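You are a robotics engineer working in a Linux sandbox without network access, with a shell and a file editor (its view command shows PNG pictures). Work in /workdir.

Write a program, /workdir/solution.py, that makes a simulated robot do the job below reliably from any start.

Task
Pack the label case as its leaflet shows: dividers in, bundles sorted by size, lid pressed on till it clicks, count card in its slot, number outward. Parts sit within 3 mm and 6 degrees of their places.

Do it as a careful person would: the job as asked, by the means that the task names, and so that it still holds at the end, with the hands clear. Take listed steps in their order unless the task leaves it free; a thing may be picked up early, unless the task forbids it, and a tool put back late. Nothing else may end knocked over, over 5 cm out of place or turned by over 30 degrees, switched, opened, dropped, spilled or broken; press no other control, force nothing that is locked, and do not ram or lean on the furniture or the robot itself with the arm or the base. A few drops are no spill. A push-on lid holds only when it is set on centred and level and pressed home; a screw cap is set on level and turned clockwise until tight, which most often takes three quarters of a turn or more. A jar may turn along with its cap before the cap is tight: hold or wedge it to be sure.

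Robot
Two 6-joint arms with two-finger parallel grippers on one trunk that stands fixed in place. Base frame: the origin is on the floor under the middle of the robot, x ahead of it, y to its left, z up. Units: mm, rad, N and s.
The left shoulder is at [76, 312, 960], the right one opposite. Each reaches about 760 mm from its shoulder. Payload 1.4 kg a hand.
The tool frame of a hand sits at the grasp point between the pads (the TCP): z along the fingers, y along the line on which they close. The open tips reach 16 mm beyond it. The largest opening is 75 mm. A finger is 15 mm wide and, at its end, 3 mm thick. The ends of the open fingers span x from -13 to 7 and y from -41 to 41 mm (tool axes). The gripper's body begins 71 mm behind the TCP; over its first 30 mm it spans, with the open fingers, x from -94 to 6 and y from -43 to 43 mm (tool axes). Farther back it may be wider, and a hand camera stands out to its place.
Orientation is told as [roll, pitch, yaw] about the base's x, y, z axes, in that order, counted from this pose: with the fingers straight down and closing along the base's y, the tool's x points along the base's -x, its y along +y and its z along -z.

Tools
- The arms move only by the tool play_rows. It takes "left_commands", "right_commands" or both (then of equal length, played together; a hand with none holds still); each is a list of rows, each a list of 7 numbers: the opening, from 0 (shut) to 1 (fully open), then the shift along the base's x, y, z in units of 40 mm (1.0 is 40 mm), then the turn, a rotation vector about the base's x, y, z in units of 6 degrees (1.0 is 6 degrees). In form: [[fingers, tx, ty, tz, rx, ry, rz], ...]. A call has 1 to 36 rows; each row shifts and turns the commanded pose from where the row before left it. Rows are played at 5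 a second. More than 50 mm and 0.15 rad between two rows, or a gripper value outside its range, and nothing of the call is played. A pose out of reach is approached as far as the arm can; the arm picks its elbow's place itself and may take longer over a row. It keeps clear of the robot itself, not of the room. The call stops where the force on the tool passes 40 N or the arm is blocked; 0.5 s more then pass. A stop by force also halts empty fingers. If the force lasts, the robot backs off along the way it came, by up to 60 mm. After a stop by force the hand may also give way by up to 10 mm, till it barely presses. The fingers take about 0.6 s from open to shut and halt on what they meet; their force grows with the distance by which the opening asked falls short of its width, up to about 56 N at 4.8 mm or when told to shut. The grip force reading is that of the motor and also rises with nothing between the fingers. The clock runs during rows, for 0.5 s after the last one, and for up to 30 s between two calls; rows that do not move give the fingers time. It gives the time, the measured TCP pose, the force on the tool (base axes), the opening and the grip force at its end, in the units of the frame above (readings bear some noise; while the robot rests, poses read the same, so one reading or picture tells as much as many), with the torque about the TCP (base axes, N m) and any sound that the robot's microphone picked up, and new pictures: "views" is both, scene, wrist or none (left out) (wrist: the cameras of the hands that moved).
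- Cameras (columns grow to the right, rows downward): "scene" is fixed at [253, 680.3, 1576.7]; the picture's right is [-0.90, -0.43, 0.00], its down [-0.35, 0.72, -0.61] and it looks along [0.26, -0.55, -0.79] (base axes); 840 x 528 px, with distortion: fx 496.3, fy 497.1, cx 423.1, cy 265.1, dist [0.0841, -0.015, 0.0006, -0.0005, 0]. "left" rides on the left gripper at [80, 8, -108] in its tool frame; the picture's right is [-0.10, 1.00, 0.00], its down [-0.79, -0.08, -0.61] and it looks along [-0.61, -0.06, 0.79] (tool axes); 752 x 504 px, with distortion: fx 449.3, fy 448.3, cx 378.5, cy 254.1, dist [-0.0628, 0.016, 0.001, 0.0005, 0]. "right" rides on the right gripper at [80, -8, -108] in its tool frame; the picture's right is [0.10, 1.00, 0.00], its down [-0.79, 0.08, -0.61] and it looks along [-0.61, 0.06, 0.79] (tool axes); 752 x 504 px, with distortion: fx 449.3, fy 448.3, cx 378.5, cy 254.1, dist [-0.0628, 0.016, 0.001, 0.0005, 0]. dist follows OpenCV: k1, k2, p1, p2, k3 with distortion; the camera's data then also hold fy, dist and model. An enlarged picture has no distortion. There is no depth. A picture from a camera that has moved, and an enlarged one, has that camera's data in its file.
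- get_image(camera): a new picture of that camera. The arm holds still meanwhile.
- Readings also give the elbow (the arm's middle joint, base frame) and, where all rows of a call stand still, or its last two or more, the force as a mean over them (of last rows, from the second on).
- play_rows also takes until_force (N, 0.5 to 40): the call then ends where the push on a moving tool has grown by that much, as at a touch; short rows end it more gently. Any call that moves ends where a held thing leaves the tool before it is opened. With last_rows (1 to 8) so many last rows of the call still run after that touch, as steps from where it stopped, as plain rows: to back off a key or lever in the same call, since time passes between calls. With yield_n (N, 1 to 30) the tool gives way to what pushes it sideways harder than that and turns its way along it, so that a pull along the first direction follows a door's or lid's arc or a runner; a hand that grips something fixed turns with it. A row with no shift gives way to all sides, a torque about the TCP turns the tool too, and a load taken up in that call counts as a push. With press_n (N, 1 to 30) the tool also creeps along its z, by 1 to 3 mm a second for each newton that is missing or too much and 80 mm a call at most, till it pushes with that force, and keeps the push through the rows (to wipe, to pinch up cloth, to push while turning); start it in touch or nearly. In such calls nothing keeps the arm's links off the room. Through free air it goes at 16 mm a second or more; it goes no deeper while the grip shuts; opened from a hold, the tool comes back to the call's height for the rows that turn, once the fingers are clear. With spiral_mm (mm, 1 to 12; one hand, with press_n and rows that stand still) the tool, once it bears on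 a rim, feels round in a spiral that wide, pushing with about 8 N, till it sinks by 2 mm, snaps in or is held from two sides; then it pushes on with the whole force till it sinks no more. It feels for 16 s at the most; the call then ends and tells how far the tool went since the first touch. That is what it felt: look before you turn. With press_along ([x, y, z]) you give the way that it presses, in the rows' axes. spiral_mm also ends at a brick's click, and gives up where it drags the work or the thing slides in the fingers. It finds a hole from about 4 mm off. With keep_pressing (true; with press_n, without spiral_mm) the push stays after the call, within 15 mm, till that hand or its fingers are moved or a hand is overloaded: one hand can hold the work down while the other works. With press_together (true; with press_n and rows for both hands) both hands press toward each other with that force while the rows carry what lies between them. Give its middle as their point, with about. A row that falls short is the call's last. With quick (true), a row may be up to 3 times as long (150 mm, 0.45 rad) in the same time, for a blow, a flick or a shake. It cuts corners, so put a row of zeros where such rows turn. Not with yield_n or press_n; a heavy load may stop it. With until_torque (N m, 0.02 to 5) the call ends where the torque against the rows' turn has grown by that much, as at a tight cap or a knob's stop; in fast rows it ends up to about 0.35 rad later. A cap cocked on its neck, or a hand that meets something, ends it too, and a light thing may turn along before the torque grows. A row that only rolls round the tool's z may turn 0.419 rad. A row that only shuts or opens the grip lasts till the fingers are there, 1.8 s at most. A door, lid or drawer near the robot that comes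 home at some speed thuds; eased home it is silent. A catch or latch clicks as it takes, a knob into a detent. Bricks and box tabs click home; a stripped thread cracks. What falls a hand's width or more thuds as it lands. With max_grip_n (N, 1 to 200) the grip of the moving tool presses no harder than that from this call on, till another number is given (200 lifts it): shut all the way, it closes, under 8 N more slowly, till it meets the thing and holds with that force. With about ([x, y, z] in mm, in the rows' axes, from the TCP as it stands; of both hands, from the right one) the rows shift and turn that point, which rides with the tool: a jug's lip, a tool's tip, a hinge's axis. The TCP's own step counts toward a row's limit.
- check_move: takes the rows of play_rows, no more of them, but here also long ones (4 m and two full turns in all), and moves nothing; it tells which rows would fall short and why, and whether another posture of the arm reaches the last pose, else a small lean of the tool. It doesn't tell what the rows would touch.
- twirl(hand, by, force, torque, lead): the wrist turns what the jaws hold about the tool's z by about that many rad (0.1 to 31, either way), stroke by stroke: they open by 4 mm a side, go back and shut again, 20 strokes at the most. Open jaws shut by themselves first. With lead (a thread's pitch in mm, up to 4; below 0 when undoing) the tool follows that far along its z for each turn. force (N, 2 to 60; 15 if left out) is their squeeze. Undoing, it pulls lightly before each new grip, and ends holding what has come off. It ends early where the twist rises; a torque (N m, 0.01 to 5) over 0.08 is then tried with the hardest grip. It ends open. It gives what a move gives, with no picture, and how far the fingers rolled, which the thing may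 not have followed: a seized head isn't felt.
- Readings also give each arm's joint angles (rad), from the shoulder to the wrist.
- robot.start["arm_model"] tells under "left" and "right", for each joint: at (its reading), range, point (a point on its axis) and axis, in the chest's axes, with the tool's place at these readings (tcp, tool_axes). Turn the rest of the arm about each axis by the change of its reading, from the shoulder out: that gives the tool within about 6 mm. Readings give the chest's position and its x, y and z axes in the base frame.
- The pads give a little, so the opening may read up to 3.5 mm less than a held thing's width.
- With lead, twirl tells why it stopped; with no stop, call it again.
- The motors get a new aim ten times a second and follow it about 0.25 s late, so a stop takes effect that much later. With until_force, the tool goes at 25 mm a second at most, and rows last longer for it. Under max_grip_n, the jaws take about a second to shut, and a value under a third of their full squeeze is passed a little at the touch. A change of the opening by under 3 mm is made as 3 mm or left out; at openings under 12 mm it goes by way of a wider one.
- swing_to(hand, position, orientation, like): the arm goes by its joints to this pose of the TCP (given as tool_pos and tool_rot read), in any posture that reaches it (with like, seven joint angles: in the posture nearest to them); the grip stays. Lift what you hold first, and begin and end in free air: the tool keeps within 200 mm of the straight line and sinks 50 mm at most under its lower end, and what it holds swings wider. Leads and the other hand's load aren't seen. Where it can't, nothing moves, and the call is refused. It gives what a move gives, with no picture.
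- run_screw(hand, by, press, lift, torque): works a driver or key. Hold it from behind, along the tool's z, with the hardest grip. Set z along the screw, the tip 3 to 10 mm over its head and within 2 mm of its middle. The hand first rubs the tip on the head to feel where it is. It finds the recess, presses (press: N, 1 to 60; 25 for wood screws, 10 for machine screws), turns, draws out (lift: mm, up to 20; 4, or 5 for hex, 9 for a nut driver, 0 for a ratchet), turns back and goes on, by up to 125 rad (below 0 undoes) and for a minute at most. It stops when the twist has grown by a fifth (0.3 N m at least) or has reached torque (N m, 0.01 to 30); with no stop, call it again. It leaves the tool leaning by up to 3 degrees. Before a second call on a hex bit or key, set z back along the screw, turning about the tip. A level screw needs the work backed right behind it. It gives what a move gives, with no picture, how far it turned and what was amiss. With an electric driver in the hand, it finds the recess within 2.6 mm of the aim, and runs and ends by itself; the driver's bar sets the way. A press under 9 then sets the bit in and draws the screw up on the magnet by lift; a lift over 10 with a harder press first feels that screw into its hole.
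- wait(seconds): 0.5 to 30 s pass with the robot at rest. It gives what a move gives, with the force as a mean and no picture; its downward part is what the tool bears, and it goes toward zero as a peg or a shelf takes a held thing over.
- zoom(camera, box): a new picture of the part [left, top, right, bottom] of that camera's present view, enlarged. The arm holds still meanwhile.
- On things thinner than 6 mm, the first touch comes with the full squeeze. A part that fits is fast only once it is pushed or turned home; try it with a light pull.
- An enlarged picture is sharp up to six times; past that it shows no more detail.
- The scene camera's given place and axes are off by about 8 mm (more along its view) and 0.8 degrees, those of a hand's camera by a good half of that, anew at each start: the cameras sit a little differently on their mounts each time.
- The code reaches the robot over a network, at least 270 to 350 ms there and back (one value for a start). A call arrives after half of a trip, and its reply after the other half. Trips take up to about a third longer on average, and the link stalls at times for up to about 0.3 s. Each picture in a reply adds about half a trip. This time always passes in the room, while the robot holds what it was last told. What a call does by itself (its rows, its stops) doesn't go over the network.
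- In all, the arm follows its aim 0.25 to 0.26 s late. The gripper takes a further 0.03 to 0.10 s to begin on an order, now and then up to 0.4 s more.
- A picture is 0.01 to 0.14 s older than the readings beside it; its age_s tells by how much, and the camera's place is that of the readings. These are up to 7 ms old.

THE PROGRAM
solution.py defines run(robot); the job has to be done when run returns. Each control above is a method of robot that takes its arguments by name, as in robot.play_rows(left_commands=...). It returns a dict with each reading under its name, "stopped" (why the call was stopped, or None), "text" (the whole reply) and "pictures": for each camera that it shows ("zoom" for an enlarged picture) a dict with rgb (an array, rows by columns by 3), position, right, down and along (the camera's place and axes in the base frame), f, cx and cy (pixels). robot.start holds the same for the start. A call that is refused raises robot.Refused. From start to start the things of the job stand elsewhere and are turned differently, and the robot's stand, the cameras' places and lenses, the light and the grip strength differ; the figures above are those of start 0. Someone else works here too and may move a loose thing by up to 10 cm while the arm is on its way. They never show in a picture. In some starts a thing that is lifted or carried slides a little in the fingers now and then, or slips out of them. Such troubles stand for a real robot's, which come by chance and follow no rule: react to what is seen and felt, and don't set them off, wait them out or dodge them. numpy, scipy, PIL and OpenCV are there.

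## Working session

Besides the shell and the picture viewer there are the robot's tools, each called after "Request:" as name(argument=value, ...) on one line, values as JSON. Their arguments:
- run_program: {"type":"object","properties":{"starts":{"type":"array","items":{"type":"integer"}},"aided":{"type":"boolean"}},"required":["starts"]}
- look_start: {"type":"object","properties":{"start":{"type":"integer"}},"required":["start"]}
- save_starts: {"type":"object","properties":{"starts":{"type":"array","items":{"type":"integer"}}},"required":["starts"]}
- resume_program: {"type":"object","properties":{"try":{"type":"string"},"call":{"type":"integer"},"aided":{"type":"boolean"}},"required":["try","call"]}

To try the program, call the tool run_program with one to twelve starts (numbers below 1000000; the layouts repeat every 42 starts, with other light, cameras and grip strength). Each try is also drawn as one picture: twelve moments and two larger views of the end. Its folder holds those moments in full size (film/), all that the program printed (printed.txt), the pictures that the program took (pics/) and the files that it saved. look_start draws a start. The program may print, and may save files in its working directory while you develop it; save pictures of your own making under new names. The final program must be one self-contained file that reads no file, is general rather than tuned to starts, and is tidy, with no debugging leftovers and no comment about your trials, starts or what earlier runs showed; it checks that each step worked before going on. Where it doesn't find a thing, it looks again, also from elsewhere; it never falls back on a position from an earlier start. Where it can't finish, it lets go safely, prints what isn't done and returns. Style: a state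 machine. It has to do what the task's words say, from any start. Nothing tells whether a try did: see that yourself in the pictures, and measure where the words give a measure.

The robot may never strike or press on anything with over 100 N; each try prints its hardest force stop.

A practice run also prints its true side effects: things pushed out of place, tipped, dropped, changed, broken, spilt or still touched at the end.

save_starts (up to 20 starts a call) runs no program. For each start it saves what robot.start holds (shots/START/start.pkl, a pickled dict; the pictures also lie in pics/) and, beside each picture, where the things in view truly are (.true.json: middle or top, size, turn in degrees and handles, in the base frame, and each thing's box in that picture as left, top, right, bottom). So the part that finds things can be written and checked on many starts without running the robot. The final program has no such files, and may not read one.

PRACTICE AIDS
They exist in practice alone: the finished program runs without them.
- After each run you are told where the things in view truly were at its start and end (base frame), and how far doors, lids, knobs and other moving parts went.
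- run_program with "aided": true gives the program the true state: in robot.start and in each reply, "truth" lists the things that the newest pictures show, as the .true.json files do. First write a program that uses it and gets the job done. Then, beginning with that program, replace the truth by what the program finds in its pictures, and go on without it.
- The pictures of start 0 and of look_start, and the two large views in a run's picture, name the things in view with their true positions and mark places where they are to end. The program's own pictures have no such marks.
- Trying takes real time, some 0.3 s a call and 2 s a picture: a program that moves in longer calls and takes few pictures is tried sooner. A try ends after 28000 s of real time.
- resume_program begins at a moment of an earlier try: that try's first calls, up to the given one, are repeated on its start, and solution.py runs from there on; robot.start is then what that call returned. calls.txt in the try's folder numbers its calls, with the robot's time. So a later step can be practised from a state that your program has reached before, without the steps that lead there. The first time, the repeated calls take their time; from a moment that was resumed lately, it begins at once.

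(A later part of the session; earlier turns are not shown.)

```bash
cd /workdir && cat dev/src/40_arm.py dev/src/50_workplace.py
```

```text
# --------------------------------------------------------------------------------------- arms

JOINTS = ((Z, (0, 0, 0)), (Y, (20, 0, 0)), (Y, (0, 0, 264)), (Y, (-60, 0, 245)), (X, (0, 0, 74)), (Z, (0, 0, 0)))
WRIST_TO_TCP = np.array([44, 0, 166.3])
STRAIGHT_ELBOW = np.arctan2(60, 245)
STRETCHED_ELBOW = STRAIGHT_ELBOW + 0.65
JOINT_LOW = np.array([-1.9, -1.5, STRAIGHT_ELBOW + 0.25, -1.53, -1.53, -2.05])
JOINT_HIGH = np.array([1.9, 2.05, 3.05, 1.53, 1.53, 2.05])
FINGERS_DOWN = pose(axes=np.diag([-1, 1, -1]))
WIDE_OPEN = 75.0
# Points on the gripper's body and on the camera, in tool axes.
HAND_BULK = np.array([*itertools.product((-95, -44, 7), (-45, 45), (-71, -101, -150)),
                      *((x, y, z) for x, z in ((88, -102), (102, -120), (86, -132)) for y in (-19, -6, 6, 19))], float)
# Balls (tool axes; x, y, z, radius) that the robot keeps off the edge of its slab (arm's axes; x, z).
HAND_BALLS = np.array([[89, 0, -128, 35], [-85, 34, -59, 30], [-85, -34, -59, 30], [-22, 0, -50, 65]])
SLAB_EDGE = (74, -107)
PLAY = spread(0.8, 0.003)
# Likely size of an arm's errors: of its stand, joint offsets, joint sag per mm of lever, of its tool.
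ERROR_SPREAD = np.r_[30, 30, 10, 0.005, 0.005, 0.06, [0.04] * 6, [1e-4] * 6, 2, 2, 2, [0.006] * 3]


def link_frames(joints):
    frames = [np.eye(4)]
    for k, (axis, offset) in enumerate(JOINTS):
        frames.append(frames[-1] @ pose(offset) @ turn(axis, joints[..., k]))
    return np.stack(frames[1:], -3)


def tool_at(joints):
    return link_frames(joints)[..., -1, :, :] @ pose(WRIST_TO_TCP)


def joints_at(tool):
    """Joint angles for a tool pose in the arm's own frame; out of reach, the elbow comes out straight."""
    upper, fore, last = (length(np.array(offset)) for _, offset in JOINTS[2:5])
    x, y, z = np.moveaxis(apply(tool, -WRIST_TO_TCP), -1, 0)
    swing = np.arctan2(y, x)
    axes = turn(Z, -swing) @ tool
    pitch = np.arctan2(axes[..., 0, 2], axes[..., 2, 2]) % (2 * np.pi)
    out, up = np.hypot(x, y) - JOINTS[1][1][0] - last * np.sin(pitch), z - last * np.cos(pitch)
    bend = np.arccos(np.clip((out ** 2 + up ** 2 - upper ** 2 - fore ** 2) / (2 * upper * fore), -1, 1))
    shoulder = np.arctan2(out, up) - np.arctan2(fore * np.sin(bend), upper + fore * np.cos(bend))
    elbow = bend + STRAIGHT_ELBOW
    return np.stack([swing, shoulder, elbow, pitch - shoulder - elbow, -np.arcsin(np.clip(axes[..., 1, 2], -1, 1)),
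                     np.arctan2(axes[..., 1, 0], axes[..., 1, 1])], -1)


def joint_errors(errors, joints):
    frames = link_frames(joints)
    axes = np.einsum("...kij,kj->...ki", frames[..., :3, :3], np.array([axis for axis, _ in JOINTS]))
    hand = apply(frames[..., -1, :, :], 66 * Z)
    levers = np.cross(axes, hand[..., None, :] - frames[..., :3, 3])[..., 2]
    return errors[..., 6:12] - errors[..., 12:18] * levers


def true_tool(errors, joints):
    stand, tool = nudged(np.eye(4), errors[..., :6]), nudged(np.eye(4), errors[..., 18:])
    return stand @ tool_at(joints + joint_errors(errors, joints)) @ tool


class Arm:
    """One arm: turns true poses in the board frame into rows, and learns its errors from its camera."""

    def __init__(self, robot, side):
        self.robot, self.side, self.outward = robot, side, 1 if side == "left" else -1
        points = robot.start["arm_model"][side]["point"]
        self.foot = pose(np.add(robot.start["chest position"], [*points[0][:2], points[1][2]]))
        self.stand = self.foot
        self.errors, self.error_covariance, self.slack = np.zeros(24), np.diag(ERROR_SPREAD ** 2), np.eye(4)
        self.prior, self.sightings, self.located = (self.errors, np.diag(ERROR_SPREAD ** -2)), [], False
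        self.opening, self.clicked = WIDE_OPEN, False
        self.note(robot.start)
        self.command = self.reading
        self.mount = inverse(self.reading) @ View(robot.start["pictures"][side]).pose
        self.mount_fits = [Fit(inverse(self.mount), np.linalg.inv(spread(7, 0.004)), 1.0, 0)]

    def note(self, reply):
        self.stopped, self.width = reply.get("stopped"), reply[self.side + "_grip_width"]
        self.clicked |= "snap" in reply.get("heard", "")
        axes = Rotation.from_euler("xyz", reply[self.side + "_tool_rot"]).as_matrix()
        self.reading = pose(reply[self.side + "_tool_pos"], axes) @ FINGERS_DOWN

    @property
    def joints(self):
        return joints_at(inverse(self.foot) @ self.reading)

    @property
    def tool(self):
        return self.tool_for(self.joints)

    @property
    def stretched(self):
        """Whether the elbow is so straight that the joints' friction may be taken for a push on the tool."""
        return self.joints[2] < STRETCHED_ELBOW

    @property
    def robot_frame(self):
        return self.stand @ nudged(np.eye(4), self.errors[:6] * (1, 1, 1, 0, 0, 0)) @ inverse(self.foot)

    def tool_for(self, joints):
        return self.stand @ true_tool(self.errors, joints) @ self.slack

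    def joints_for(self, tool):
        """The joint readings that give a true pose; one that is too far is drawn in, so that the elbow stays bent."""
        stand, end = self.stand @ nudged(np.eye(4), self.errors[:6]), nudged(np.eye(4), self.errors[18:]) @ self.slack
        true = joints_at(inverse(stand) @ tool @ inverse(end))
        joints = true - joint_errors(self.errors, true - self.errors[6:12])
        return joints + np.maximum(JOINT_LOW[2] + 0.01 - joints[..., 2:3], 0) * (0, -0.5, 1, -0.5, 0, 0)

    def leeway(self, tool):
        """How far a pose is from a joint's limit, in rad, or from the robot's own body, in units of 100 mm."""
        joints = self.joints_for(tool)
        bulk, balls = (apply(tool_at(joints), points) for points in (HAND_BULK, HAND_BALLS[:, :3]))
        from_foot = np.maximum(bulk[..., 0] - 75, np.abs(bulk[..., 1]) - 55)
        from_slab = length(np.maximum(balls[..., ::2] - SLAB_EDGE, 0)) - HAND_BALLS[:, 3]
        return np.concatenate([joints - JOINT_LOW, JOINT_HIGH - joints, from_foot / 100, from_slab / 100], -1).min(-1)

    def within_reach(self, tool):
        return self.tool_for(np.clip(self.joints_for(tool), JOINT_LOW + 0.01, JOINT_HIGH - 0.01))

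    def falls_short(self, tool):
        return length((self.within_reach(tool) - tool)[:3, 3]) > 1.5

    def camera_slopes(self, joints):
        trials = self.errors + np.r_[np.zeros((1, 24)), 1e-3 * np.diag(ERROR_SPREAD)]
        cameras = self.stand @ true_tool(trials, joints[..., None, :]) @ self.mount
        changes = difference(cameras[..., 1:, :, :], cameras[..., :1, :, :])
        return cameras[..., 0, :, :], np.swapaxes(changes, -1, -2) / (1e-3 * ERROR_SPREAD)

    def camera_covariance(self):
        slopes = self.camera_slopes(self.joints)[1]
        return slopes @ self.error_covariance @ slopes.T + PLAY

    def view_of(self, picture):
        view = View(picture)
        self.reading = view.pose @ self.mount_fits[0].pose
        if self.width > WIDE_OPEN - 0.3 and len(self.mount_fits) < 6:
            self.learn_mount(view)
        view.pose = self.tool @ self.mount
        view.hide_hand(self.tool, self.width)
        return view

    def look(self):
        return self.view_of(self.robot.get_image(camera=self.side)["pictures"][self.side])

    def learn_mount(self, view):
        """Finds where the camera sits on the hand from the outline of the open fingers."""
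        nominal, view.pose = self.mount_fits[0].pose, np.eye(4)
        fit = fit_pose(view, lambda tool: finger_probes(view, tool, WIDE_OPEN), nominal, spread(7, 0.004), 70)
        if fit.share > 0.55:
            self.mount_fits.append(fit)
            self.mount = inverse(merged(self.mount_fits).pose)

    def learn(self, fit):
        """Refits the arm's errors to the camera poses measured so far."""
        weight, (assumed, stiffness), self.located = loosened(fit, PLAY).information, self.prior, True
        self.sightings.append((self.joints, fit.pose, weight))
        joints, cameras, weights = map(np.array, zip(*self.sightings))
        crowding = (length(joints - joints[:, None]) < 0.08).sum(1)
        for attempt in range(3):
            expected, slopes = self.camera_slopes(joints)
            misses = difference(cameras, expected)
            trust = 1 / crowding / (1 + attempt * np.einsum("ni,nij,nj->n", misses, weights, misses) / 50)
            weighted = trust[:, None, None] * np.swapaxes(slopes, 1, 2) @ weights
            self.error_covariance = np.linalg.inv((weighted @ slopes).sum(0) + stiffness)
            pull = np.einsum("nij,nj->i", weighted, misses) - stiffness @ (self.errors - assumed)
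            self.errors = self.errors + self.error_covariance @ pull
        tool = self.stand @ true_tool(self.errors, self.joints)
        camera = nudged(tool @ self.mount, PLAY @ weight @ difference(fit.pose, tool @ self.mount))
        self.slack = inverse(tool) @ camera @ inverse(self.mount)

    def doubt_stand(self):
        """Keeps what has been learnt, except just where the arm stands: the board may have been dragged."""
        self.error_covariance[:6, :6] += spread((5, 5, 0), (0, 0, 0.012))
        self.prior, self.sightings = (self.errors, np.linalg.inv(self.error_covariance)), []

    @property
    def lag(self):
        return difference(self.reading, self.command)

    def play(self, steps, **options):
        """Plays steps of the commanded pose; False if the robot stopped short."""
        rows = np.c_[np.full(len(steps), self.opening / WIDE_OPEN), steps / np.repeat([40, np.radians(6)], 3)].tolist()
        for first in range(0, len(rows), 36):
            self.note(self.robot.play_rows(**{self.side + "_commands": rows[first:first + 36]}, **options))
            if self.stopped:
                self.command = self.reading
                return False
        self.command = functools.reduce(nudged, steps, self.command)
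        return True

    def move(self, *tools, pace=30.0, touching=False, **options):
        """Takes the tool through true poses, at so many mm a row; in free air, its lag is learnt as well."""
        path = np.r_[[self.command], self.foot @ tool_at(self.joints_for(np.array(tools)))]
        legs = difference(path[1:], path[:-1])
        counts = 1 + np.maximum(length(legs[:, :3]) / pace, length(legs[:, 3:]) / 0.14).astype(int)
        arrived = self.play(np.repeat(legs / counts[:, None], counts, 0), **options)
        if not touching:
            self.learn_lag()
        return arrived

    def learn_lag(self):
        self.command = nudged(self.command, self.lag * (0.25 if length(self.lag[:3]) < 5 else 1))

    def set_fingers(self, opening, **options):
        self.opening = min(opening, WIDE_OPEN)
        self.play(np.zeros((2, 6)), **options)


# ---------------------------------------------------------------------------------- workplace

WORK_AREA = np.array([[-330, -440], [150, 400]])
# Among the many edges of the case, a thing has to match this well to be believed.
SHARE_IN_CASE = dict(divider=0.58, card=0.5, lid=0.45)
# Where to look for a bundle that has slid far between the pads.
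SLIDES = np.array([(x, 0, z, 0, tip, 0) for x, z in ((0, 0), (-9, 0), (9, 0), (0, 8), (-18, 0), (18, 0)) for tip in (0, -0.3, 0.3)])


def settled(thing, where, level):
    """The pose in which the thing lies flat on a level, on the face that is lowest now."""
    up = where[:3, np.abs(where[2, :3]).argmax()]
    axis = np.cross(up * np.sign(up[2]), Z)
    flat = nudged(where, np.r_[0, 0, 0, axis / np.sinc(np.arcsin(length(axis)) / np.pi)])
    flat[2, 3] = level + thing.reach(flat)
    return flat


def caught(thing):
    """The poses that a thing would have if one end or side of it, or all of it, had caught on something."""
    feet = pose((np.array([X, -X, Y, -Y]) - Z) * thing.half)
    return [*(thing.pose @ feet @ turn(np.array([Y, -Y, -X, X]), 0.3) @ inverse(feet)), pose(12 * Z) @ thing.pose]


def confined(thing, where):
    """The pose itself, or if it has a plate standing in a holder, the very pose that the holder allows."""
    stands = pose([(*middle, thing.half[2]) for middle in HOLDERS])[:, None] @ turn(Z, [np.pi / 2, -np.pi / 2])
    for stand in stands.reshape(-1, 4, 4):
        miss = difference(where, stand)
        if thing.kind in PLATES and length(miss[:3]) < 4 and length(miss[3:]) < 0.07:
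            return stand
    return where


class Workplace:
    """What is known of the things on the bench, kept up to date from the hand cameras."""

    def __init__(self):
        self.board, self.case, self.robot = (Thing(kind, pose()) for kind in ("board", "case", "robot"))
        self.things, self.case_seen, self.held_seen = [], False, False
        self.lost = [(kind, WORK_AREA.mean(0)) for kind in PLATES + SIZES + ("lid",)]
        self.held = self.in_hand = self.as_gripped = None

    def others(self, thing=None):
        return [t for t in [self.board, self.case, self.robot] + self.things if t is not thing]

    def in_case(self, thing):
        x, y, _ = apply(inverse(self.case.pose), thing.middle)
        return thing is not self.held and -60 < x < 32 and abs(y) < 149

    def contents(self):
        return [t for t in self.things if self.in_case(t)]

    def level_under(self, thing):
        if self.in_case(thing):
            return LEDGE if thing.kind == "lid" else FLOOR
        for lid in self.things:
            if lid.kind == "lid" != thing.kind and lid.covers(thing.pose):
                return lid.middle[2] + LID_TOP
        return 0 if BOARD_X[0] < thing.middle[0] < BOARD_X[1] and abs(thing.middle[1]) < BOARD_Y[1] else BENCH

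    def observe(self, arm):
        """Takes a picture, and a second if the first doesn't match; finds its camera, the case and what the hand holds."""
        for insist in (False, True):
            view = arm.look()
            if not arm.located:
                found = find_case(view, "station")
                if not found:
                    return view
                arm.learn(found[1])
            self.robot.pose = arm.robot_frame
            if self.held:
                self.held.pose = arm.tool @ self.in_hand
            if self.place_camera(arm, view, insist):
                break
        if self.held:
            self.find_held(arm, view)
        return view

    def place_camera(self, arm, view, insist):
        """Locates the camera by the board and the case. Unless it is to insist, it gives up if they aren't about as expected."""
        expected, covariance = arm.tool @ arm.mount, 4 * arm.camera_covariance()
        doubt = np.trace(covariance[:3, :3]) ** 0.5 / 200 + np.trace(covariance[3:, 3:]) ** 0.5
        searches = [(covariance, np.clip(view.lens[0, 0] * doubt, 15, 40))] + [(covariance + spread(10, 0.04), 70)] * insist
        lever = np.c_[np.r_[X, 0, 0, 0], np.r_[Y, 0, 0, 0], np.r_[np.cross(Z, expected[:3, 3] - self.case.middle), Z]]
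        drift = lever @ np.diag([1.5, 1.5, 0.01]) ** 2 @ lever.T
        pairs = [(fit_camera(view, self.board, self.others(self.board), expected, allowed, radius),
                  fit_camera(view, self.case, self.others(self.case), expected, allowed + 4 * drift, radius + 5))
                 for allowed, radius in searches]
        by_board, by_case = max(pairs, key=lambda pair: pair[0].share + pair[1].share + 0.1 * (pair is pairs[0]))
        veiled = self.held and self.held.kind == "lid"
        self.case_seen = by_case.share > (0.42 if veiled else 0.5) and by_case.count > 25
        fits = [loosened(by_case, drift)] * self.case_seen + [by_board] * (by_board.share > 0.45 and by_board.count > 30)
        case_missed = by_case.count > 50 and not self.case_seen
        if not insist and (case_missed or by_board.count > 30 and not fits):
            return False
        if fits:
            arm.learn(merged(fits))
        view.pose = arm.tool @ arm.mount
        if self.case_seen:
            self.move_case(view.pose @ inverse(by_case.pose) @ self.case.pose, view.eye)
        elif case_missed:
            contents = [Thing(t.kind, inverse(self.case.pose) @ t.pose) for t in self.contents()]
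            found = find_case(view, "case", contents)
            if found:
                self.move_case(view.pose @ inverse(found[1].pose), view.eye)
                self.case_seen = True
        return True

    def move_case(self, where, eye):
        """Moves the case with its contents, keeping the part of it that is near the eye as it was seen."""
        near = pose(np.clip(apply(inverse(where), eye)[1], -140, 140) * Y)
        change = levelled(where @ near) @ inverse(self.case.pose @ near)
        for thing in self.contents() + [self.case]:
            thing.pose = change @ thing.pose

    def find_held(self, arm, view):
        """Fits the held thing as it was gripped, unless it clearly shows elsewhere between the pads."""
        tool, kind, others = arm.tool, self.held.kind, self.others(self.held)
        best = fit_thing(view, kind, tool @ self.as_gripped, others, spread(0.3, (0.007, 0.003, 0.007), tool), 6)
        askew = spread((0, 0.8, 0), (0.08, 0, 0), best.pose) * (kind in SIZES)
        for slid in nudged(self.as_gripped, SLIDES):
            fit = fit_thing(view, kind, tool @ slid, others, spread((3, 0.3, 3), (0.01, 0.1, 0.01), tool) + askew, 25)
            if fit.share > max(best.share + (0.05 if kind in SIZES else 0.4), 0.6):
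                self.as_gripped, best = inverse(tool) @ fit.pose, fit
            if best.share > 0.72 or kind not in SIZES:
                break
        self.in_hand, self.held.pose = inverse(tool) @ best.pose, best.pose
        self.held_seen = best.share > 0.5 or kind not in SIZES

    def fit_resting(self, view, kind, guess, others, radius=12):
        """Fits a thing that lies somewhere; if lying flat on what is under it matches about as well, it is held to that."""
        thing = Thing(kind, guess)
        level, hemmed_in = self.level_under(thing), self.in_case(thing)
        shift, angle = ((0.8, 2, 2), 0.06) if hemmed_in else ((6, 6, 3), 0.03 if kind == "lid" else 0.15)
        best = fit_thing(view, kind, guess, others, spread(shift, angle), radius)
        if hemmed_in and kind != "lid" and best.share < 0.72 and best.count > 25:
            fits = [fit_thing(view, kind, where, others, spread(4, 0.1), radius) for where in caught(thing)]
            best = max([best] + fits, key=lambda fit: fit.share)
        if best.pose[2, 3] - thing.reach(best.pose) < level - 5:
            best = best._replace(share=0)
        least = best.share - 0.15
        for where in (guess, best.pose):
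            flat = settled(thing, where, level)
            change = difference(flat, where)
            if length(change[3:]) < 0.125 and abs(change[2]) < 6:
                flat[:3, 3] = view.on_level(view.project(where[:3, 3]), flat[2, 3])
                fit = fit_thing(view, kind, flat, others, spread(np.minimum(shift, (3, 3, 0.1)), (0.005, 0.005, angle)), 8)
                if fit.share > max(least, 0.45):
                    best, least = fit, fit.share
        return best._replace(share=0) if hemmed_in and best.share < SHARE_IN_CASE.get(kind, 0.62) else best

    def find_again(self, view, thing):
        """Whether the thing is about where it was, which updates its pose; None if it doesn't show."""
        fit = self.fit_resting(view, thing.kind, thing.pose, self.others(thing))
        if fit.count < 25:
            return None
        if fit.share > 0.45:
            change, lengthwise = difference(fit.pose, thing.pose), thing.pose[:3, 0]
            end_on = abs(apply(inverse(thing.pose), view.eye)[1]) < 0.3 * length(view.eye - thing.middle)
            if thing.kind in PLATES and end_on:
                change[:3] -= lengthwise * (lengthwise @ change[:3])
            thing.pose = confined(thing, nudged(thing.pose, change))
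            self.find_print(view, thing)
        return fit.share > 0.45

    def find_print(self, view, thing):
        """Turns a thing's pose over if its print shows on the other side than believed."""
        if thing.kind in SIZES + ("card",):
            axis, flip = (1, Z) if thing.kind == "card" else (2, X)
            printed = shows_print(view, thing, axis, self.others(thing))
            if printed is not None:
                thing.print_seen = True
                if printed != (apply(inverse(thing.pose), view.eye)[axis] > 0):
                    thing.pose = thing.pose @ turn(flip, np.pi)

    def take_stock(self, view, sought=None):
        """Forgets the things that are gone from a view, and adds those that are new in it."""
        for thing in list(self.things):
            in_range = length(thing.middle - view.eye) < 400 and view.shows(view.project(thing.middle))
            if in_range and not thing.packed and self.find_again(view, thing) is False:
                self.lose(thing, thing.middle)
        for middle, kind in itertools.product(HOLDERS, ("card", "divider")):
            guess = pose((*middle, SHAPES[kind][0].half[2])) @ turn(Z, np.pi / 2)
            if length(guess[:3, 3] - view.eye) < 400:
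                self.add_best(view, kind, [guess])
        self.add_patches(view, BUNDLES + (UNKNOWN,) + (sought,) * (sought in PLATES and self.lacks(sought)))
        if self.lacks("lid"):
            bare = self.unexplained(view, *set(COLOURS) - {"mat", "ply"}) & ~self.unexplained(view, "mat")
            self.add_best(view, "lid", [where for where in match_lid(view, bare) if where[0, 3] < BOARD_X[1] - 25])

    def lose(self, thing, near):
        self.things.remove(thing)
        self.lost.append((thing.kind, near[:2]))

    def add_patches(self, view, kinds=BUNDLES):
        """Adds the things that show as patches of their colour where none is known; returns them."""
        known = len(self.things)
        sources = [(kind, masks) for kind in kinds for masks in [view.materials] + [view.glossy_materials] * (kind in BUNDLES)]
        for kind, masks in sources:
            material = SHAPES[kind][-1].material
            for pixel, _ in blobs(masks[material] & self.unexplained(view, material, "wood"), 60)[:12]:
                spot = view.on_level(pixel, 10)
                near = length(spot - view.eye) < 450 and (np.clip(spot[:2], *WORK_AREA) == spot[:2]).all()
                if near and self.unexplained(view, material)[int(pixel[1]), int(pixel[0])]:
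                    self.add_best(view, kind, match_patch(view, kind, pixel, self.level_under(Thing(kind, pose(spot)))))
        return self.things[known:]

    def unread(self):
        """The bundles on their sides whose print hasn't been looked for."""
        return [t for t in self.things if t.kind in SIZES + (UNKNOWN,) and not t.print_seen and abs(t.pose[2, 2]) < 0.75]

    def lacks(self, kind):
        return sum(t.kind == kind for t in self.things) < sum(step.kind == kind for step in STEPS)

    def unexplained(self, view, *materials):
        """The pixels where nothing known would show one of these materials."""
        mask = np.ones(view.free.shape, np.uint8)
        for thing in self.others():
            for b in SHAPES[thing.kind]:
                if b.material in materials:
                    edges = np.linspace(*np.swapaxes(BOX_EDGES, 0, 1), 2 + int(b.half.max() / 20)).reshape(-1, 3)
                    pixels = view.project(apply(thing.pose @ b.pose, edges * (b.half + 2)))
                    cv2.fillConvexPoly(mask, cv2.convexHull(np.clip(pixels, -9999, 9999).astype(np.int32)), 0)
        return mask > 0

    def add_best(self, view, kind, guesses):
        """Adds a thing if one of the guesses fits; of poses that fit about equally well, the lowest is the likeliest."""
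        fits = [self.fit_resting(view, kind, g, self.others()) for g in guesses if not self.taken(g)]
        by_chance = 9 * (kind in BUNDLES + (UNKNOWN,))
        fits = [f for f in fits if f.count > 25 and f.share > 0.55 + by_chance / f.count and not self.taken(f.pose)]
        if fits:
            thing = Thing(kind, None)
            thing.pose = confined(thing, max(fits, key=lambda f: f.share - f.pose[2, 3] / 100).pose)
            self.things.append(thing)
            self.find_print(view, thing)

    def taken(self, where):
        """Whether a known thing is at this place, or the closed case."""
        return any(t.packed and t.covers(where) if t.kind == "lid" else length(t.middle - where[:3, 3]) < 12 for t in self.things)
```

```bash
cd /workdir && cat dev/src/60_planning.py
```

```text
# ----------------------------------------------------------------------------------- planning

TIP_CORNERS = np.array([[6, 0, 15.5], [-5.2, 0, 15.2]])
PAD, PAD_TO_CAMERA = np.array([0.4, 0, 11]), np.array([0.56, 0, -0.83])
# For each kind: how far its top is gripped, and how far above its place it may be let go.
GRIP_DEPTH = dict.fromkeys(SIZES, 7.0) | dict(divider=9.0, card=13.0, lid=13.0, case=7.0)
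RELEASE_HEIGHT = dict.fromkeys(SIZES, 11.0) | dict(divider=6.0, card=4.0, lid=0.0)
# Where things with a handle are taken: the middle of its top, and its width.
HANDLES = dict(lid=((0, 0, 35.6), 56.0), case=((0, 141.8, RIM), 3.25))
RELAY_COST, EDGE_GRIP_COST, FAIR_COST = 3.0, 5.0, 5.5
EASY_REACH, CRUISE_HEIGHT = 620.0, 62.0
# By how much the pads may be askew to a thing that they close on, when it can't be reached squarely.
SKEWS = (0, -0.1, 0.1, -0.2, 0.2, -0.28, 0.28, -0.35, 0.35)

Plan = namedtuple("Plan", "arm thing grip approach width gap target deed cost")


@functools.lru_cache
def hand_points(opening):
    """Points on the fingers, the body and the camera of a hand, in its tool axes."""
    points = []
    for z, count in ((15.5, 4), (10, 3), (4, 3), (-3, 3), (-12, 4), (-24, 4), (-38, 5), (-55, 5)):
        thickness = np.interp(z, FINGER[:5, 2], FINGER[:5, 1])
        across = np.linspace(-5.2 - 0.9 * (15.5 - z), 6, count)
        sides = [s * min(opening / 2 + t, 46) for s in (-1, 1) for t in (0, thickness)]
        points += itertools.product(across, sides, [z])
    points += itertools.product((-94, -70, -45, 6), np.linspace(-43, 43, 7), [-71])
    return np.r_[points + [(65, 0, -114), (40, 0, -120)], HAND_BULK]


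def surroundings(robot_frame):
    """Boxes to keep out of: the feet of the arms, and the bench away from the board."""
    own = [box("case", (-20, 120), (y - 70, y + 70), (0, 1100)) for y in (-300, 300)]
    bench = [box("case", (205, 500), (-700, 700), (BENCH, 300)), box("case", (-160, 205), (-700, -362), (BENCH, 50)),
             box("case", (-300, 205), (-700, -420), (BENCH, 90)), box("case", (-300, 205), (400, 700), (BENCH, 110))]
    return [b._replace(pose=robot_frame @ b.pose) for b in own] + bench


class Relief:
    """A height map of boxes, grown by several margins, for telling how much room a pose leaves."""
    MARGINS, ORIGIN = (12, 7, 4, 2, 1), np.array([-700, -700])

    def __init__(self, boxes):
        heights, self.layers = np.full((1050, 1400), BENCH, np.float32), {}
        for corners in sorted((apply(b.pose, CORNERS * b.half) for b in boxes), key=lambda c: c[:, 2].max()):
            cells = (corners[:, :2] - self.ORIGIN)[:, ::-1].round().astype(np.int32)
            cv2.fillConvexPoly(heights, cv2.convexHull(cells), float(corners[:, 2].max()))
        for margin in range(1, max(self.MARGINS) + 1):
            heights = cv2.dilate(heights, cv2.getStructuringElement((cv2.MORPH_RECT, cv2.MORPH_CROSS)[margin % 2], (3, 3)))
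            if margin in self.MARGINS:
                self.layers[margin] = heights + margin

    def cells(self, points):
        index = np.moveaxis((points[..., :2] - self.ORIGIN + 0.5).astype(int), -1, 0)
        return np.ravel_multi_index(index, self.layers[1].shape, mode="clip")

    def lift(self, poses, points, floor):
        """For each pose, how far it has to rise for the points to keep the widest margin, and above a floor."""
        placed = apply(poses, points)
        heights = np.maximum(self.layers[max(self.MARGINS)].ravel()[self.cells(placed)], floor)
        return np.maximum((heights - placed[..., 2]).max(1), 0)

    def room(self, poses, points):
        """For each pose, the widest margin that the points keep when carried there."""
        found = np.zeros(len(poses))
        for part in np.array_split(np.arange(len(poses)), 1 + len(poses) // 2000):
            placed = apply(poses[part], points)
            cells, z = self.cells(placed), placed[..., 2]
            for margin in self.MARGINS:
                clear = (z > self.layers[margin].ravel()[cells]).all(1)
                found[part[clear]] = margin
                part, cells, z = part[~clear], cells[~clear], z[~clear]
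        return found

    def free_spots(self, count):
        """The middles of the widest empty patches of the board."""
        distance = cv2.distanceTransform((np.abs(self.layers[1] - 1) < 0.5).astype(np.uint8), cv2.DIST_L2, 5)
        for _ in range(count):
            _, widest, _, at = cv2.minMaxLoc(distance)
            if widest > 27:
                cv2.circle(distance, at, 55, 0, -1)
                yield self.ORIGIN + at[::-1]


@functools.lru_cache
def grips_on(kind):
    """The grips to choose from: tool poses in the thing's axes, widths, and whether each can serve to pack it."""
    half, flips = Thing(kind, None).half, turn(Z, [0, np.pi])[:, None]
    top, width = HANDLES.get(kind, (half * Z, 2 * half[1]))
    found = []
    for way, width in [(np.eye(4), width)] + [(turn(Z, np.pi / 2), 2 * half[0])] * (kind == "divider"):
        leans = np.radians(np.arange(-48 if kind in SIZES else -54, 46, 3))
        tools = (flips @ way @ turn(Y, leans) @ FINGERS_DOWN @ pose(-PAD)).reshape(-1, 4, 4)
        tools[:, 2, 3] -= GRIP_DEPTH[kind] + apply(tools, TIP_CORNERS)[..., 2].min(1)
        found += [(tool, width, True) for tool in pose(top) @ tools]
    if kind in SIZES:
        for way, width in ((turn(Z, np.pi / 2), 2 * half[0]), (np.eye(4), 2 * half[1]), (turn(X, np.pi / 2), 2 * half[2])):
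            tools = way @ flips @ turn(Y, np.radians(np.arange(0, 360, 10))) @ FINGERS_DOWN @ pose(-PAD - 3 * Z)
            found += [(tool, width, False) for tool in tools.reshape(-1, 4, 4)]
    return tuple(map(np.array, zip(*found)))


def backed_off(tool, distance):
    """The tool raised as steeply as the plane of its pads allows."""
    closing = tool[..., :3, 1]
    up = Z - closing * closing[..., 2:]
    return pose(distance * up / np.maximum(length(up), 0.1)[..., None]) @ tool


class Planner:
    """Chooses grips, set-down places, viewpoints and paths among the things as they now lie."""

    def __init__(self, place, arms, without=(), shunned=()):
        self.place, self.arms, self.shunned = place, arms, shunned
        boxes = [b._replace(pose=t.pose @ b.pose) for t in place.others() if t not in without for b in SHAPES[t.kind]]
        self.relief = Relief(boxes + surroundings(place.robot.pose))

    def strain(self, arm, tools, openings):
        """How awkward each tool pose is for an arm: leaning, stretched, near a joint's limit, hemmed in, or like one that failed."""
        shape, tools = tools.shape[:-2], tools.reshape(-1, 4, 4)
        openings, costs = np.broadcast_to(openings, shape).ravel(), np.full(len(tools), np.inf)
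        index = np.flatnonzero((tools[:, 2, 2] < -0.55) & (np.abs(tools[:, 2, 1]) < 0.65))
        if len(index):
            leeway = np.minimum(arm.leeway(tools[index]), arm.leeway(backed_off(tools[index], 35)))
            index, leeway = index[leeway > 0.06], leeway[leeway > 0.06]
            costs[index] = np.arccos(np.minimum(-tools[index, 2, 2], 1)) ** 2 + 3 * np.maximum(0.25 - leeway, 0)
            costs[index] += 3 * np.maximum(STRETCHED_ELBOW - arm.joints_for(tools[index])[:, 2], 0)
        for opening in np.unique(openings[index]):
            same = index[openings[index] == opening]
            room = np.minimum(*(self.relief.room(backed_off(tools[same], up), hand_points(opening)) for up in (0, 12)))
            costs[same] += np.where(room > 0, 1.5 / np.maximum(room, 1), np.inf)
        for tool in self.shunned:
            costs += 2 * (np.abs(tools - tool) < (0.2, 0.2, 0.2, 20)).all((1, 2))
        return costs.reshape(shape)

    def picks(self, arm, thing, poses):
        """For each pose and grip: the least cost of picking up, with the tool pose and finger gap that give it."""
        grips, widths, _ = grips_on(thing.kind)
        thin = thing.kind in PLATES
        skews = SKEWS if thin else SKEWS[:7] if thing.kind in SIZES and len(poses) == 1 else SKEWS[:1]
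        pivot, axes = pose((thing.half[2] - GRIP_DEPTH[thing.kind] / 2) * Z), np.cross(grips[:, :3, 1], Z)
        ways = [(skew, gap, pivot @ turn(skew * axes) @ inverse(pivot) @ grips) for skew in skews for gap in (7.0, 3.5)]
        costs = np.array([self.strain(arm, poses[:, None] @ tools, widths + 2 * gap) + 60 * skew ** 2 + 2 / gap
                          for skew, gap, tools in ways])
        return costs.min(0) + EDGE_GRIP_COST * thin * (widths > 10), costs.argmin(0), ways

    def puts(self, arm, thing, poses, final, choice=None):
        """For each pose and grip: the least cost of setting down, with the pose in which the thing is let go."""
        grips, widths, packs = choice or grips_on(thing.kind)
        thin = thing.kind in PLATES
        tips = np.array((0, -0.07, 0.07, -0.14, 0.14) if thin else (0,) if final else (0, -0.25, 0.25, -0.5, 0.5))
        if thin:
            foot = pose(-thing.half[2] * Z)
            targets = poses @ (foot @ turn(X, tips) @ inverse(foot))[:, None]
        else:
            targets = poses @ turn(X, tips)[:, None]
            targets[..., 2, 3] += thing.reach(targets) - thing.reach(poses)
        tools = pose(final * RELEASE_HEIGHT[thing.kind] * Z) @ targets[:, :, None] @ grips
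        costs = self.strain(arm, tools, np.maximum(widths + 5, 13)) + ((200 if thin else 4) * tips ** 2)[:, None, None]
        costs += (thin + final) * 2 * np.maximum(0.6 - tools[..., 2, :3] @ PAD_TO_CAMERA, 0)
        costs[..., final & ~packs] = np.inf
        return costs.min(0), targets[costs.argmin(0), np.arange(len(poses))[:, None]]

    def resting_places(self, thing, step, count):
        """The poses in which a thing could be set down on its way: plates in an empty holder or slot, bundles on the board."""
        if thing.kind in PLATES:
            stands = [pose((*middle, thing.half[2])) @ turn(Z, np.pi / 2) for middle, kind in HOLDERS.items()
                      if thing.kind in (kind, "card")]
            stands += [self.place.case.pose @ STEPS[1].goal] * (step is STEPS[0])
            return np.array([stand @ turned for stand in stands if not self.place.taken(stand) for turned in turn(Z, [0, np.pi])])
        upright = thing.pose[2, 2] > 0.75
        spots = list(self.relief.free_spots(count if upright else count // 2)) * (thing.kind != "lid")
        turns = turn(Z, np.radians(np.arange(0, 360, 20)))[:, None] @ turn(X, [0] if upright else [0, np.pi / 2, -np.pi / 2])
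        return np.array([pose((*spot, thing.reach(turned))) @ turned for spot in spots for turned in turns.reshape(-1, 4, 4)])

    def transfer(self, thing, step, relays):
        """The first move of the cheapest way to pack a thing, with so many places to choose from for setting it down on the way."""
        grips, widths, _ = grips_on(thing.kind)
        goals = self.place.case.pose @ step.goal @ thing.twins()
        rests = self.resting_places(thing, step, relays) if relays else []
        ahead = {arm: self.puts(arm, thing, goals, True) for arm in self.arms}
        if len(rests):
            packing, setting = ahead, {arm: self.puts(arm, thing, rests, False) for arm in self.arms}
            taking = {arm: self.picks(arm, thing, rests)[0] for arm in self.arms}
            for _ in range(2):
                onward = RELAY_COST + np.min([(taking[arm] + ahead[arm][0].min(0)).min(1) for arm in self.arms], 0)
                ahead = {arm: (np.r_[packing[arm][0], setting[arm][0] + onward[:, None]],
                               np.r_[packing[arm][1], setting[arm][1]]) for arm in self.arms}
        plans = []
        for arm, (costs, targets) in ahead.items():
            picking, chosen, ways = self.picks(arm, thing, thing.pose[None])
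            node, grip = np.unravel_index((picking + costs).argmin(), costs.shape)
            _, gap, tools = ways[chosen[0, grip]]
            final = node < len(goals)
            target = (inverse(self.place.case.pose) if final else np.eye(4)) @ targets[node, grip]
            plans.append(Plan(arm, thing, grips[grip], tools[grip], widths[grip], gap, target, "pack" if final else "relay",
                              picking[0, grip] + costs[node, grip]))
        return min(plans, key=lambda plan: plan.cost)

    def refuge(self, plan, step, origin):
        """The easiest pose in which to set the held thing down again; at worst where it came from, tilted as it is now."""
        thing, in_hand = plan.thing, self.place.in_hand
        poses = np.array([origin, *self.resting_places(thing, step, 12)])
        costs, targets = self.puts(plan.arm, thing, poses, False, (inverse(in_hand)[None], np.array([plan.width]), np.array([True])))
        if np.isfinite(costs.min()):
            return targets[np.argmin(costs[:, 0] + length((poses - origin)[:, :3, 3]) / 300), 0]
        tilted = origin @ plan.approach @ in_hand
        return pose(origin[:3, 3] + (thing.reach(tilted) - thing.reach(origin)) * Z, tilted[:3, :3])

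    def slide(self, thing, body, poses, costs):
        """The cheapest plan for sliding a body to one of several poses, by a thing that is part of it."""
        outline, steps = body.outline() * (1, 1, 0) + (10 - body.middle[2]) * Z, difference(poses, body.pose)
        for share in (0.25, 0.5, 0.75, 1):
            costs = np.where(self.relief.room(nudged(body.pose, share * steps), outline) >= 2, costs, np.inf)
        grips, widths, _ = grips_on(thing.kind)
        targets, plans = poses @ inverse(body.pose) @ thing.pose, []
        for arm in self.arms:
            picking, chosen, ways = self.picks(arm, thing, thing.pose[None])
            total = picking + self.strain(arm, targets[:, None] @ grips, widths + 14) + costs[:, None]
            node, grip = np.unravel_index(total.argmin(), total.shape)
            plans.append(Plan(arm, thing, grips[grip], grips[grip], widths[grip], ways[chosen[0, grip]][1], targets[node],
                              "slide", total[node, grip]))
        return min(plans, key=lambda plan: plan.cost)

    def stretch(self, cases):
        """How far beyond its easy reach the arm beside the holders would find the farther divider's place."""
        return np.maximum(length((apply(cases, DIVIDER_Y[0] * Y) - self.arms[0].stand[:3, 3])[..., :2]) - EASY_REACH, 0)

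    def lid_aside(self, lid):
        """A plan for making way for the case, with the lid's handle out of the line of sight to the dividers."""
        spots = list(itertools.product(range(-166, -120, 3), range(-90, 91, 10), [lid.middle[2]]))
        poses = pose(spots) @ turn(Z, np.pi * (lid.pose[0, 0] < 0))
        return self.slide(lid, lid, poses, poses[:, 0, 3] / 5 + np.abs(poses[:, 1, 3] + 30) / 20)

    def case_nearer(self):
        poses = pose([(x, y, 0) for x in range(-81, 1, 3) for y in range(0, 61, 10)])
        return self.slide(self.place.case, self.place.case, poses, self.stretch(pose(25 * X) @ poses) / 5 + length(poses[:, :2, 3]) / 50)

    def case_for_card(self, lid, card):
        """A plan for putting the closed case where the card's slot is easy to reach."""
        spots = list(itertools.product(range(-120, 1, 30), range(-30, 61, 30), [0]))
        turns = np.radians([-20, -10, 0, 10])
        poses = (pose(spots)[:, None] @ turn(Z, turns)).reshape(-1, 4, 4)
        costs = np.min([(self.picks(arm, card, card.pose[None])[0] + self.puts(arm, card, poses @ STEPS[-1].goal, True)[0]).min(1)
                        for arm in self.arms], 0)
        return self.slide(lid, self.place.case, poses, np.minimum(costs, 20) + length(poses[:, :2, 3]) / 300 + np.abs(poses[:, 0, 1]))

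    def case_home(self, lid):
        poses = pose(np.arange(-30, 1, 10)[:, None] * X)
        return self.slide(lid, self.place.case, poses, length(poses[:, :2, 3]) / 40)

    def viewpoint(self, arms, spot, sight, distance=290):
        """An arm and a tool pose that show a spot above the fingertips, as nearly along sight as can be."""
        turns = turn(Z, np.radians(np.arange(-105, 106, 15)))[:, None] @ turn(Y, np.radians(np.arange(-35, 31, 5)))
        found = []
        for arm in arms:
            ahead = arm.mount[:3, :3] @ [0, -0.25, 0.968]
            tools = pose(spot) @ turns.reshape(-1, 4, 4) @ FINGERS_DOWN @ pose(-arm.mount[:3, 3] - distance * ahead)
            costs = self.strain(arm, tools, WIDE_OPEN) - 6 * tools[:, :3, :3] @ ahead @ sight / length(sight) - tools[:, 1, 1]
            found.append((costs.min(), arm, tools[costs.argmin()]))
        cost, arm, tool = min(found, key=lambda f: f[0])
        return (arm, tool) if np.isfinite(cost) else None

    def path(self, arm, goal):
        """Tool poses that lead up, across and down to a goal, high enough to clear even things that have been moved."""
        points, held = hand_points(round(max(arm.width, arm.opening))), self.place.held
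        if held:
            points = np.r_[points, apply(self.place.in_hand, held.outline())]
        ends, found = arm.joints_for(np.array([arm.tool, goal])), []
        count = 3 + int(max(np.ptp(ends, axis=0).max() / 0.12, length(goal[:3, 3] - arm.tool[:3, 3]) / 30))
        shares = np.linspace(0, 1, 3 * count - 2)
        floor = CRUISE_HEIGHT if length((goal - arm.tool)[:2, 3]) > 25 else BENCH
        for ahead in (0, 40, -40, 90):
            tools = arm.tool_for(np.linspace(*ends, len(shares)))
            tools[:, 0, 3] += ahead * np.sin(np.pi * shares)
            tools[:, 2, 3] = np.linspace(arm.tool[2, 3], goal[2, 3], len(shares))
            for _ in range(3):
                lifts = np.pad(self.relief.lift(arm.within_reach(tools), points, floor), 5)
                heights = tools[:, 2, 3] + np.lib.stride_tricks.sliding_window_view(lifts, 11).max(1)
                tools[:, 2, 3] = np.minimum(np.maximum.accumulate(heights), np.maximum.accumulate(heights[::-1])[::-1])
            tools = arm.within_reach(tools)
            cost = tools[:, 2, 3].max() + abs(ahead) / 4 + 50 * self.relief.lift(tools, points, BENCH).max()
            found.append((cost - 2000 * min(arm.leeway(tools).min(), 0), tools[::3]))
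        return [*min(found, key=lambda f: f[0])[1], goal]
```

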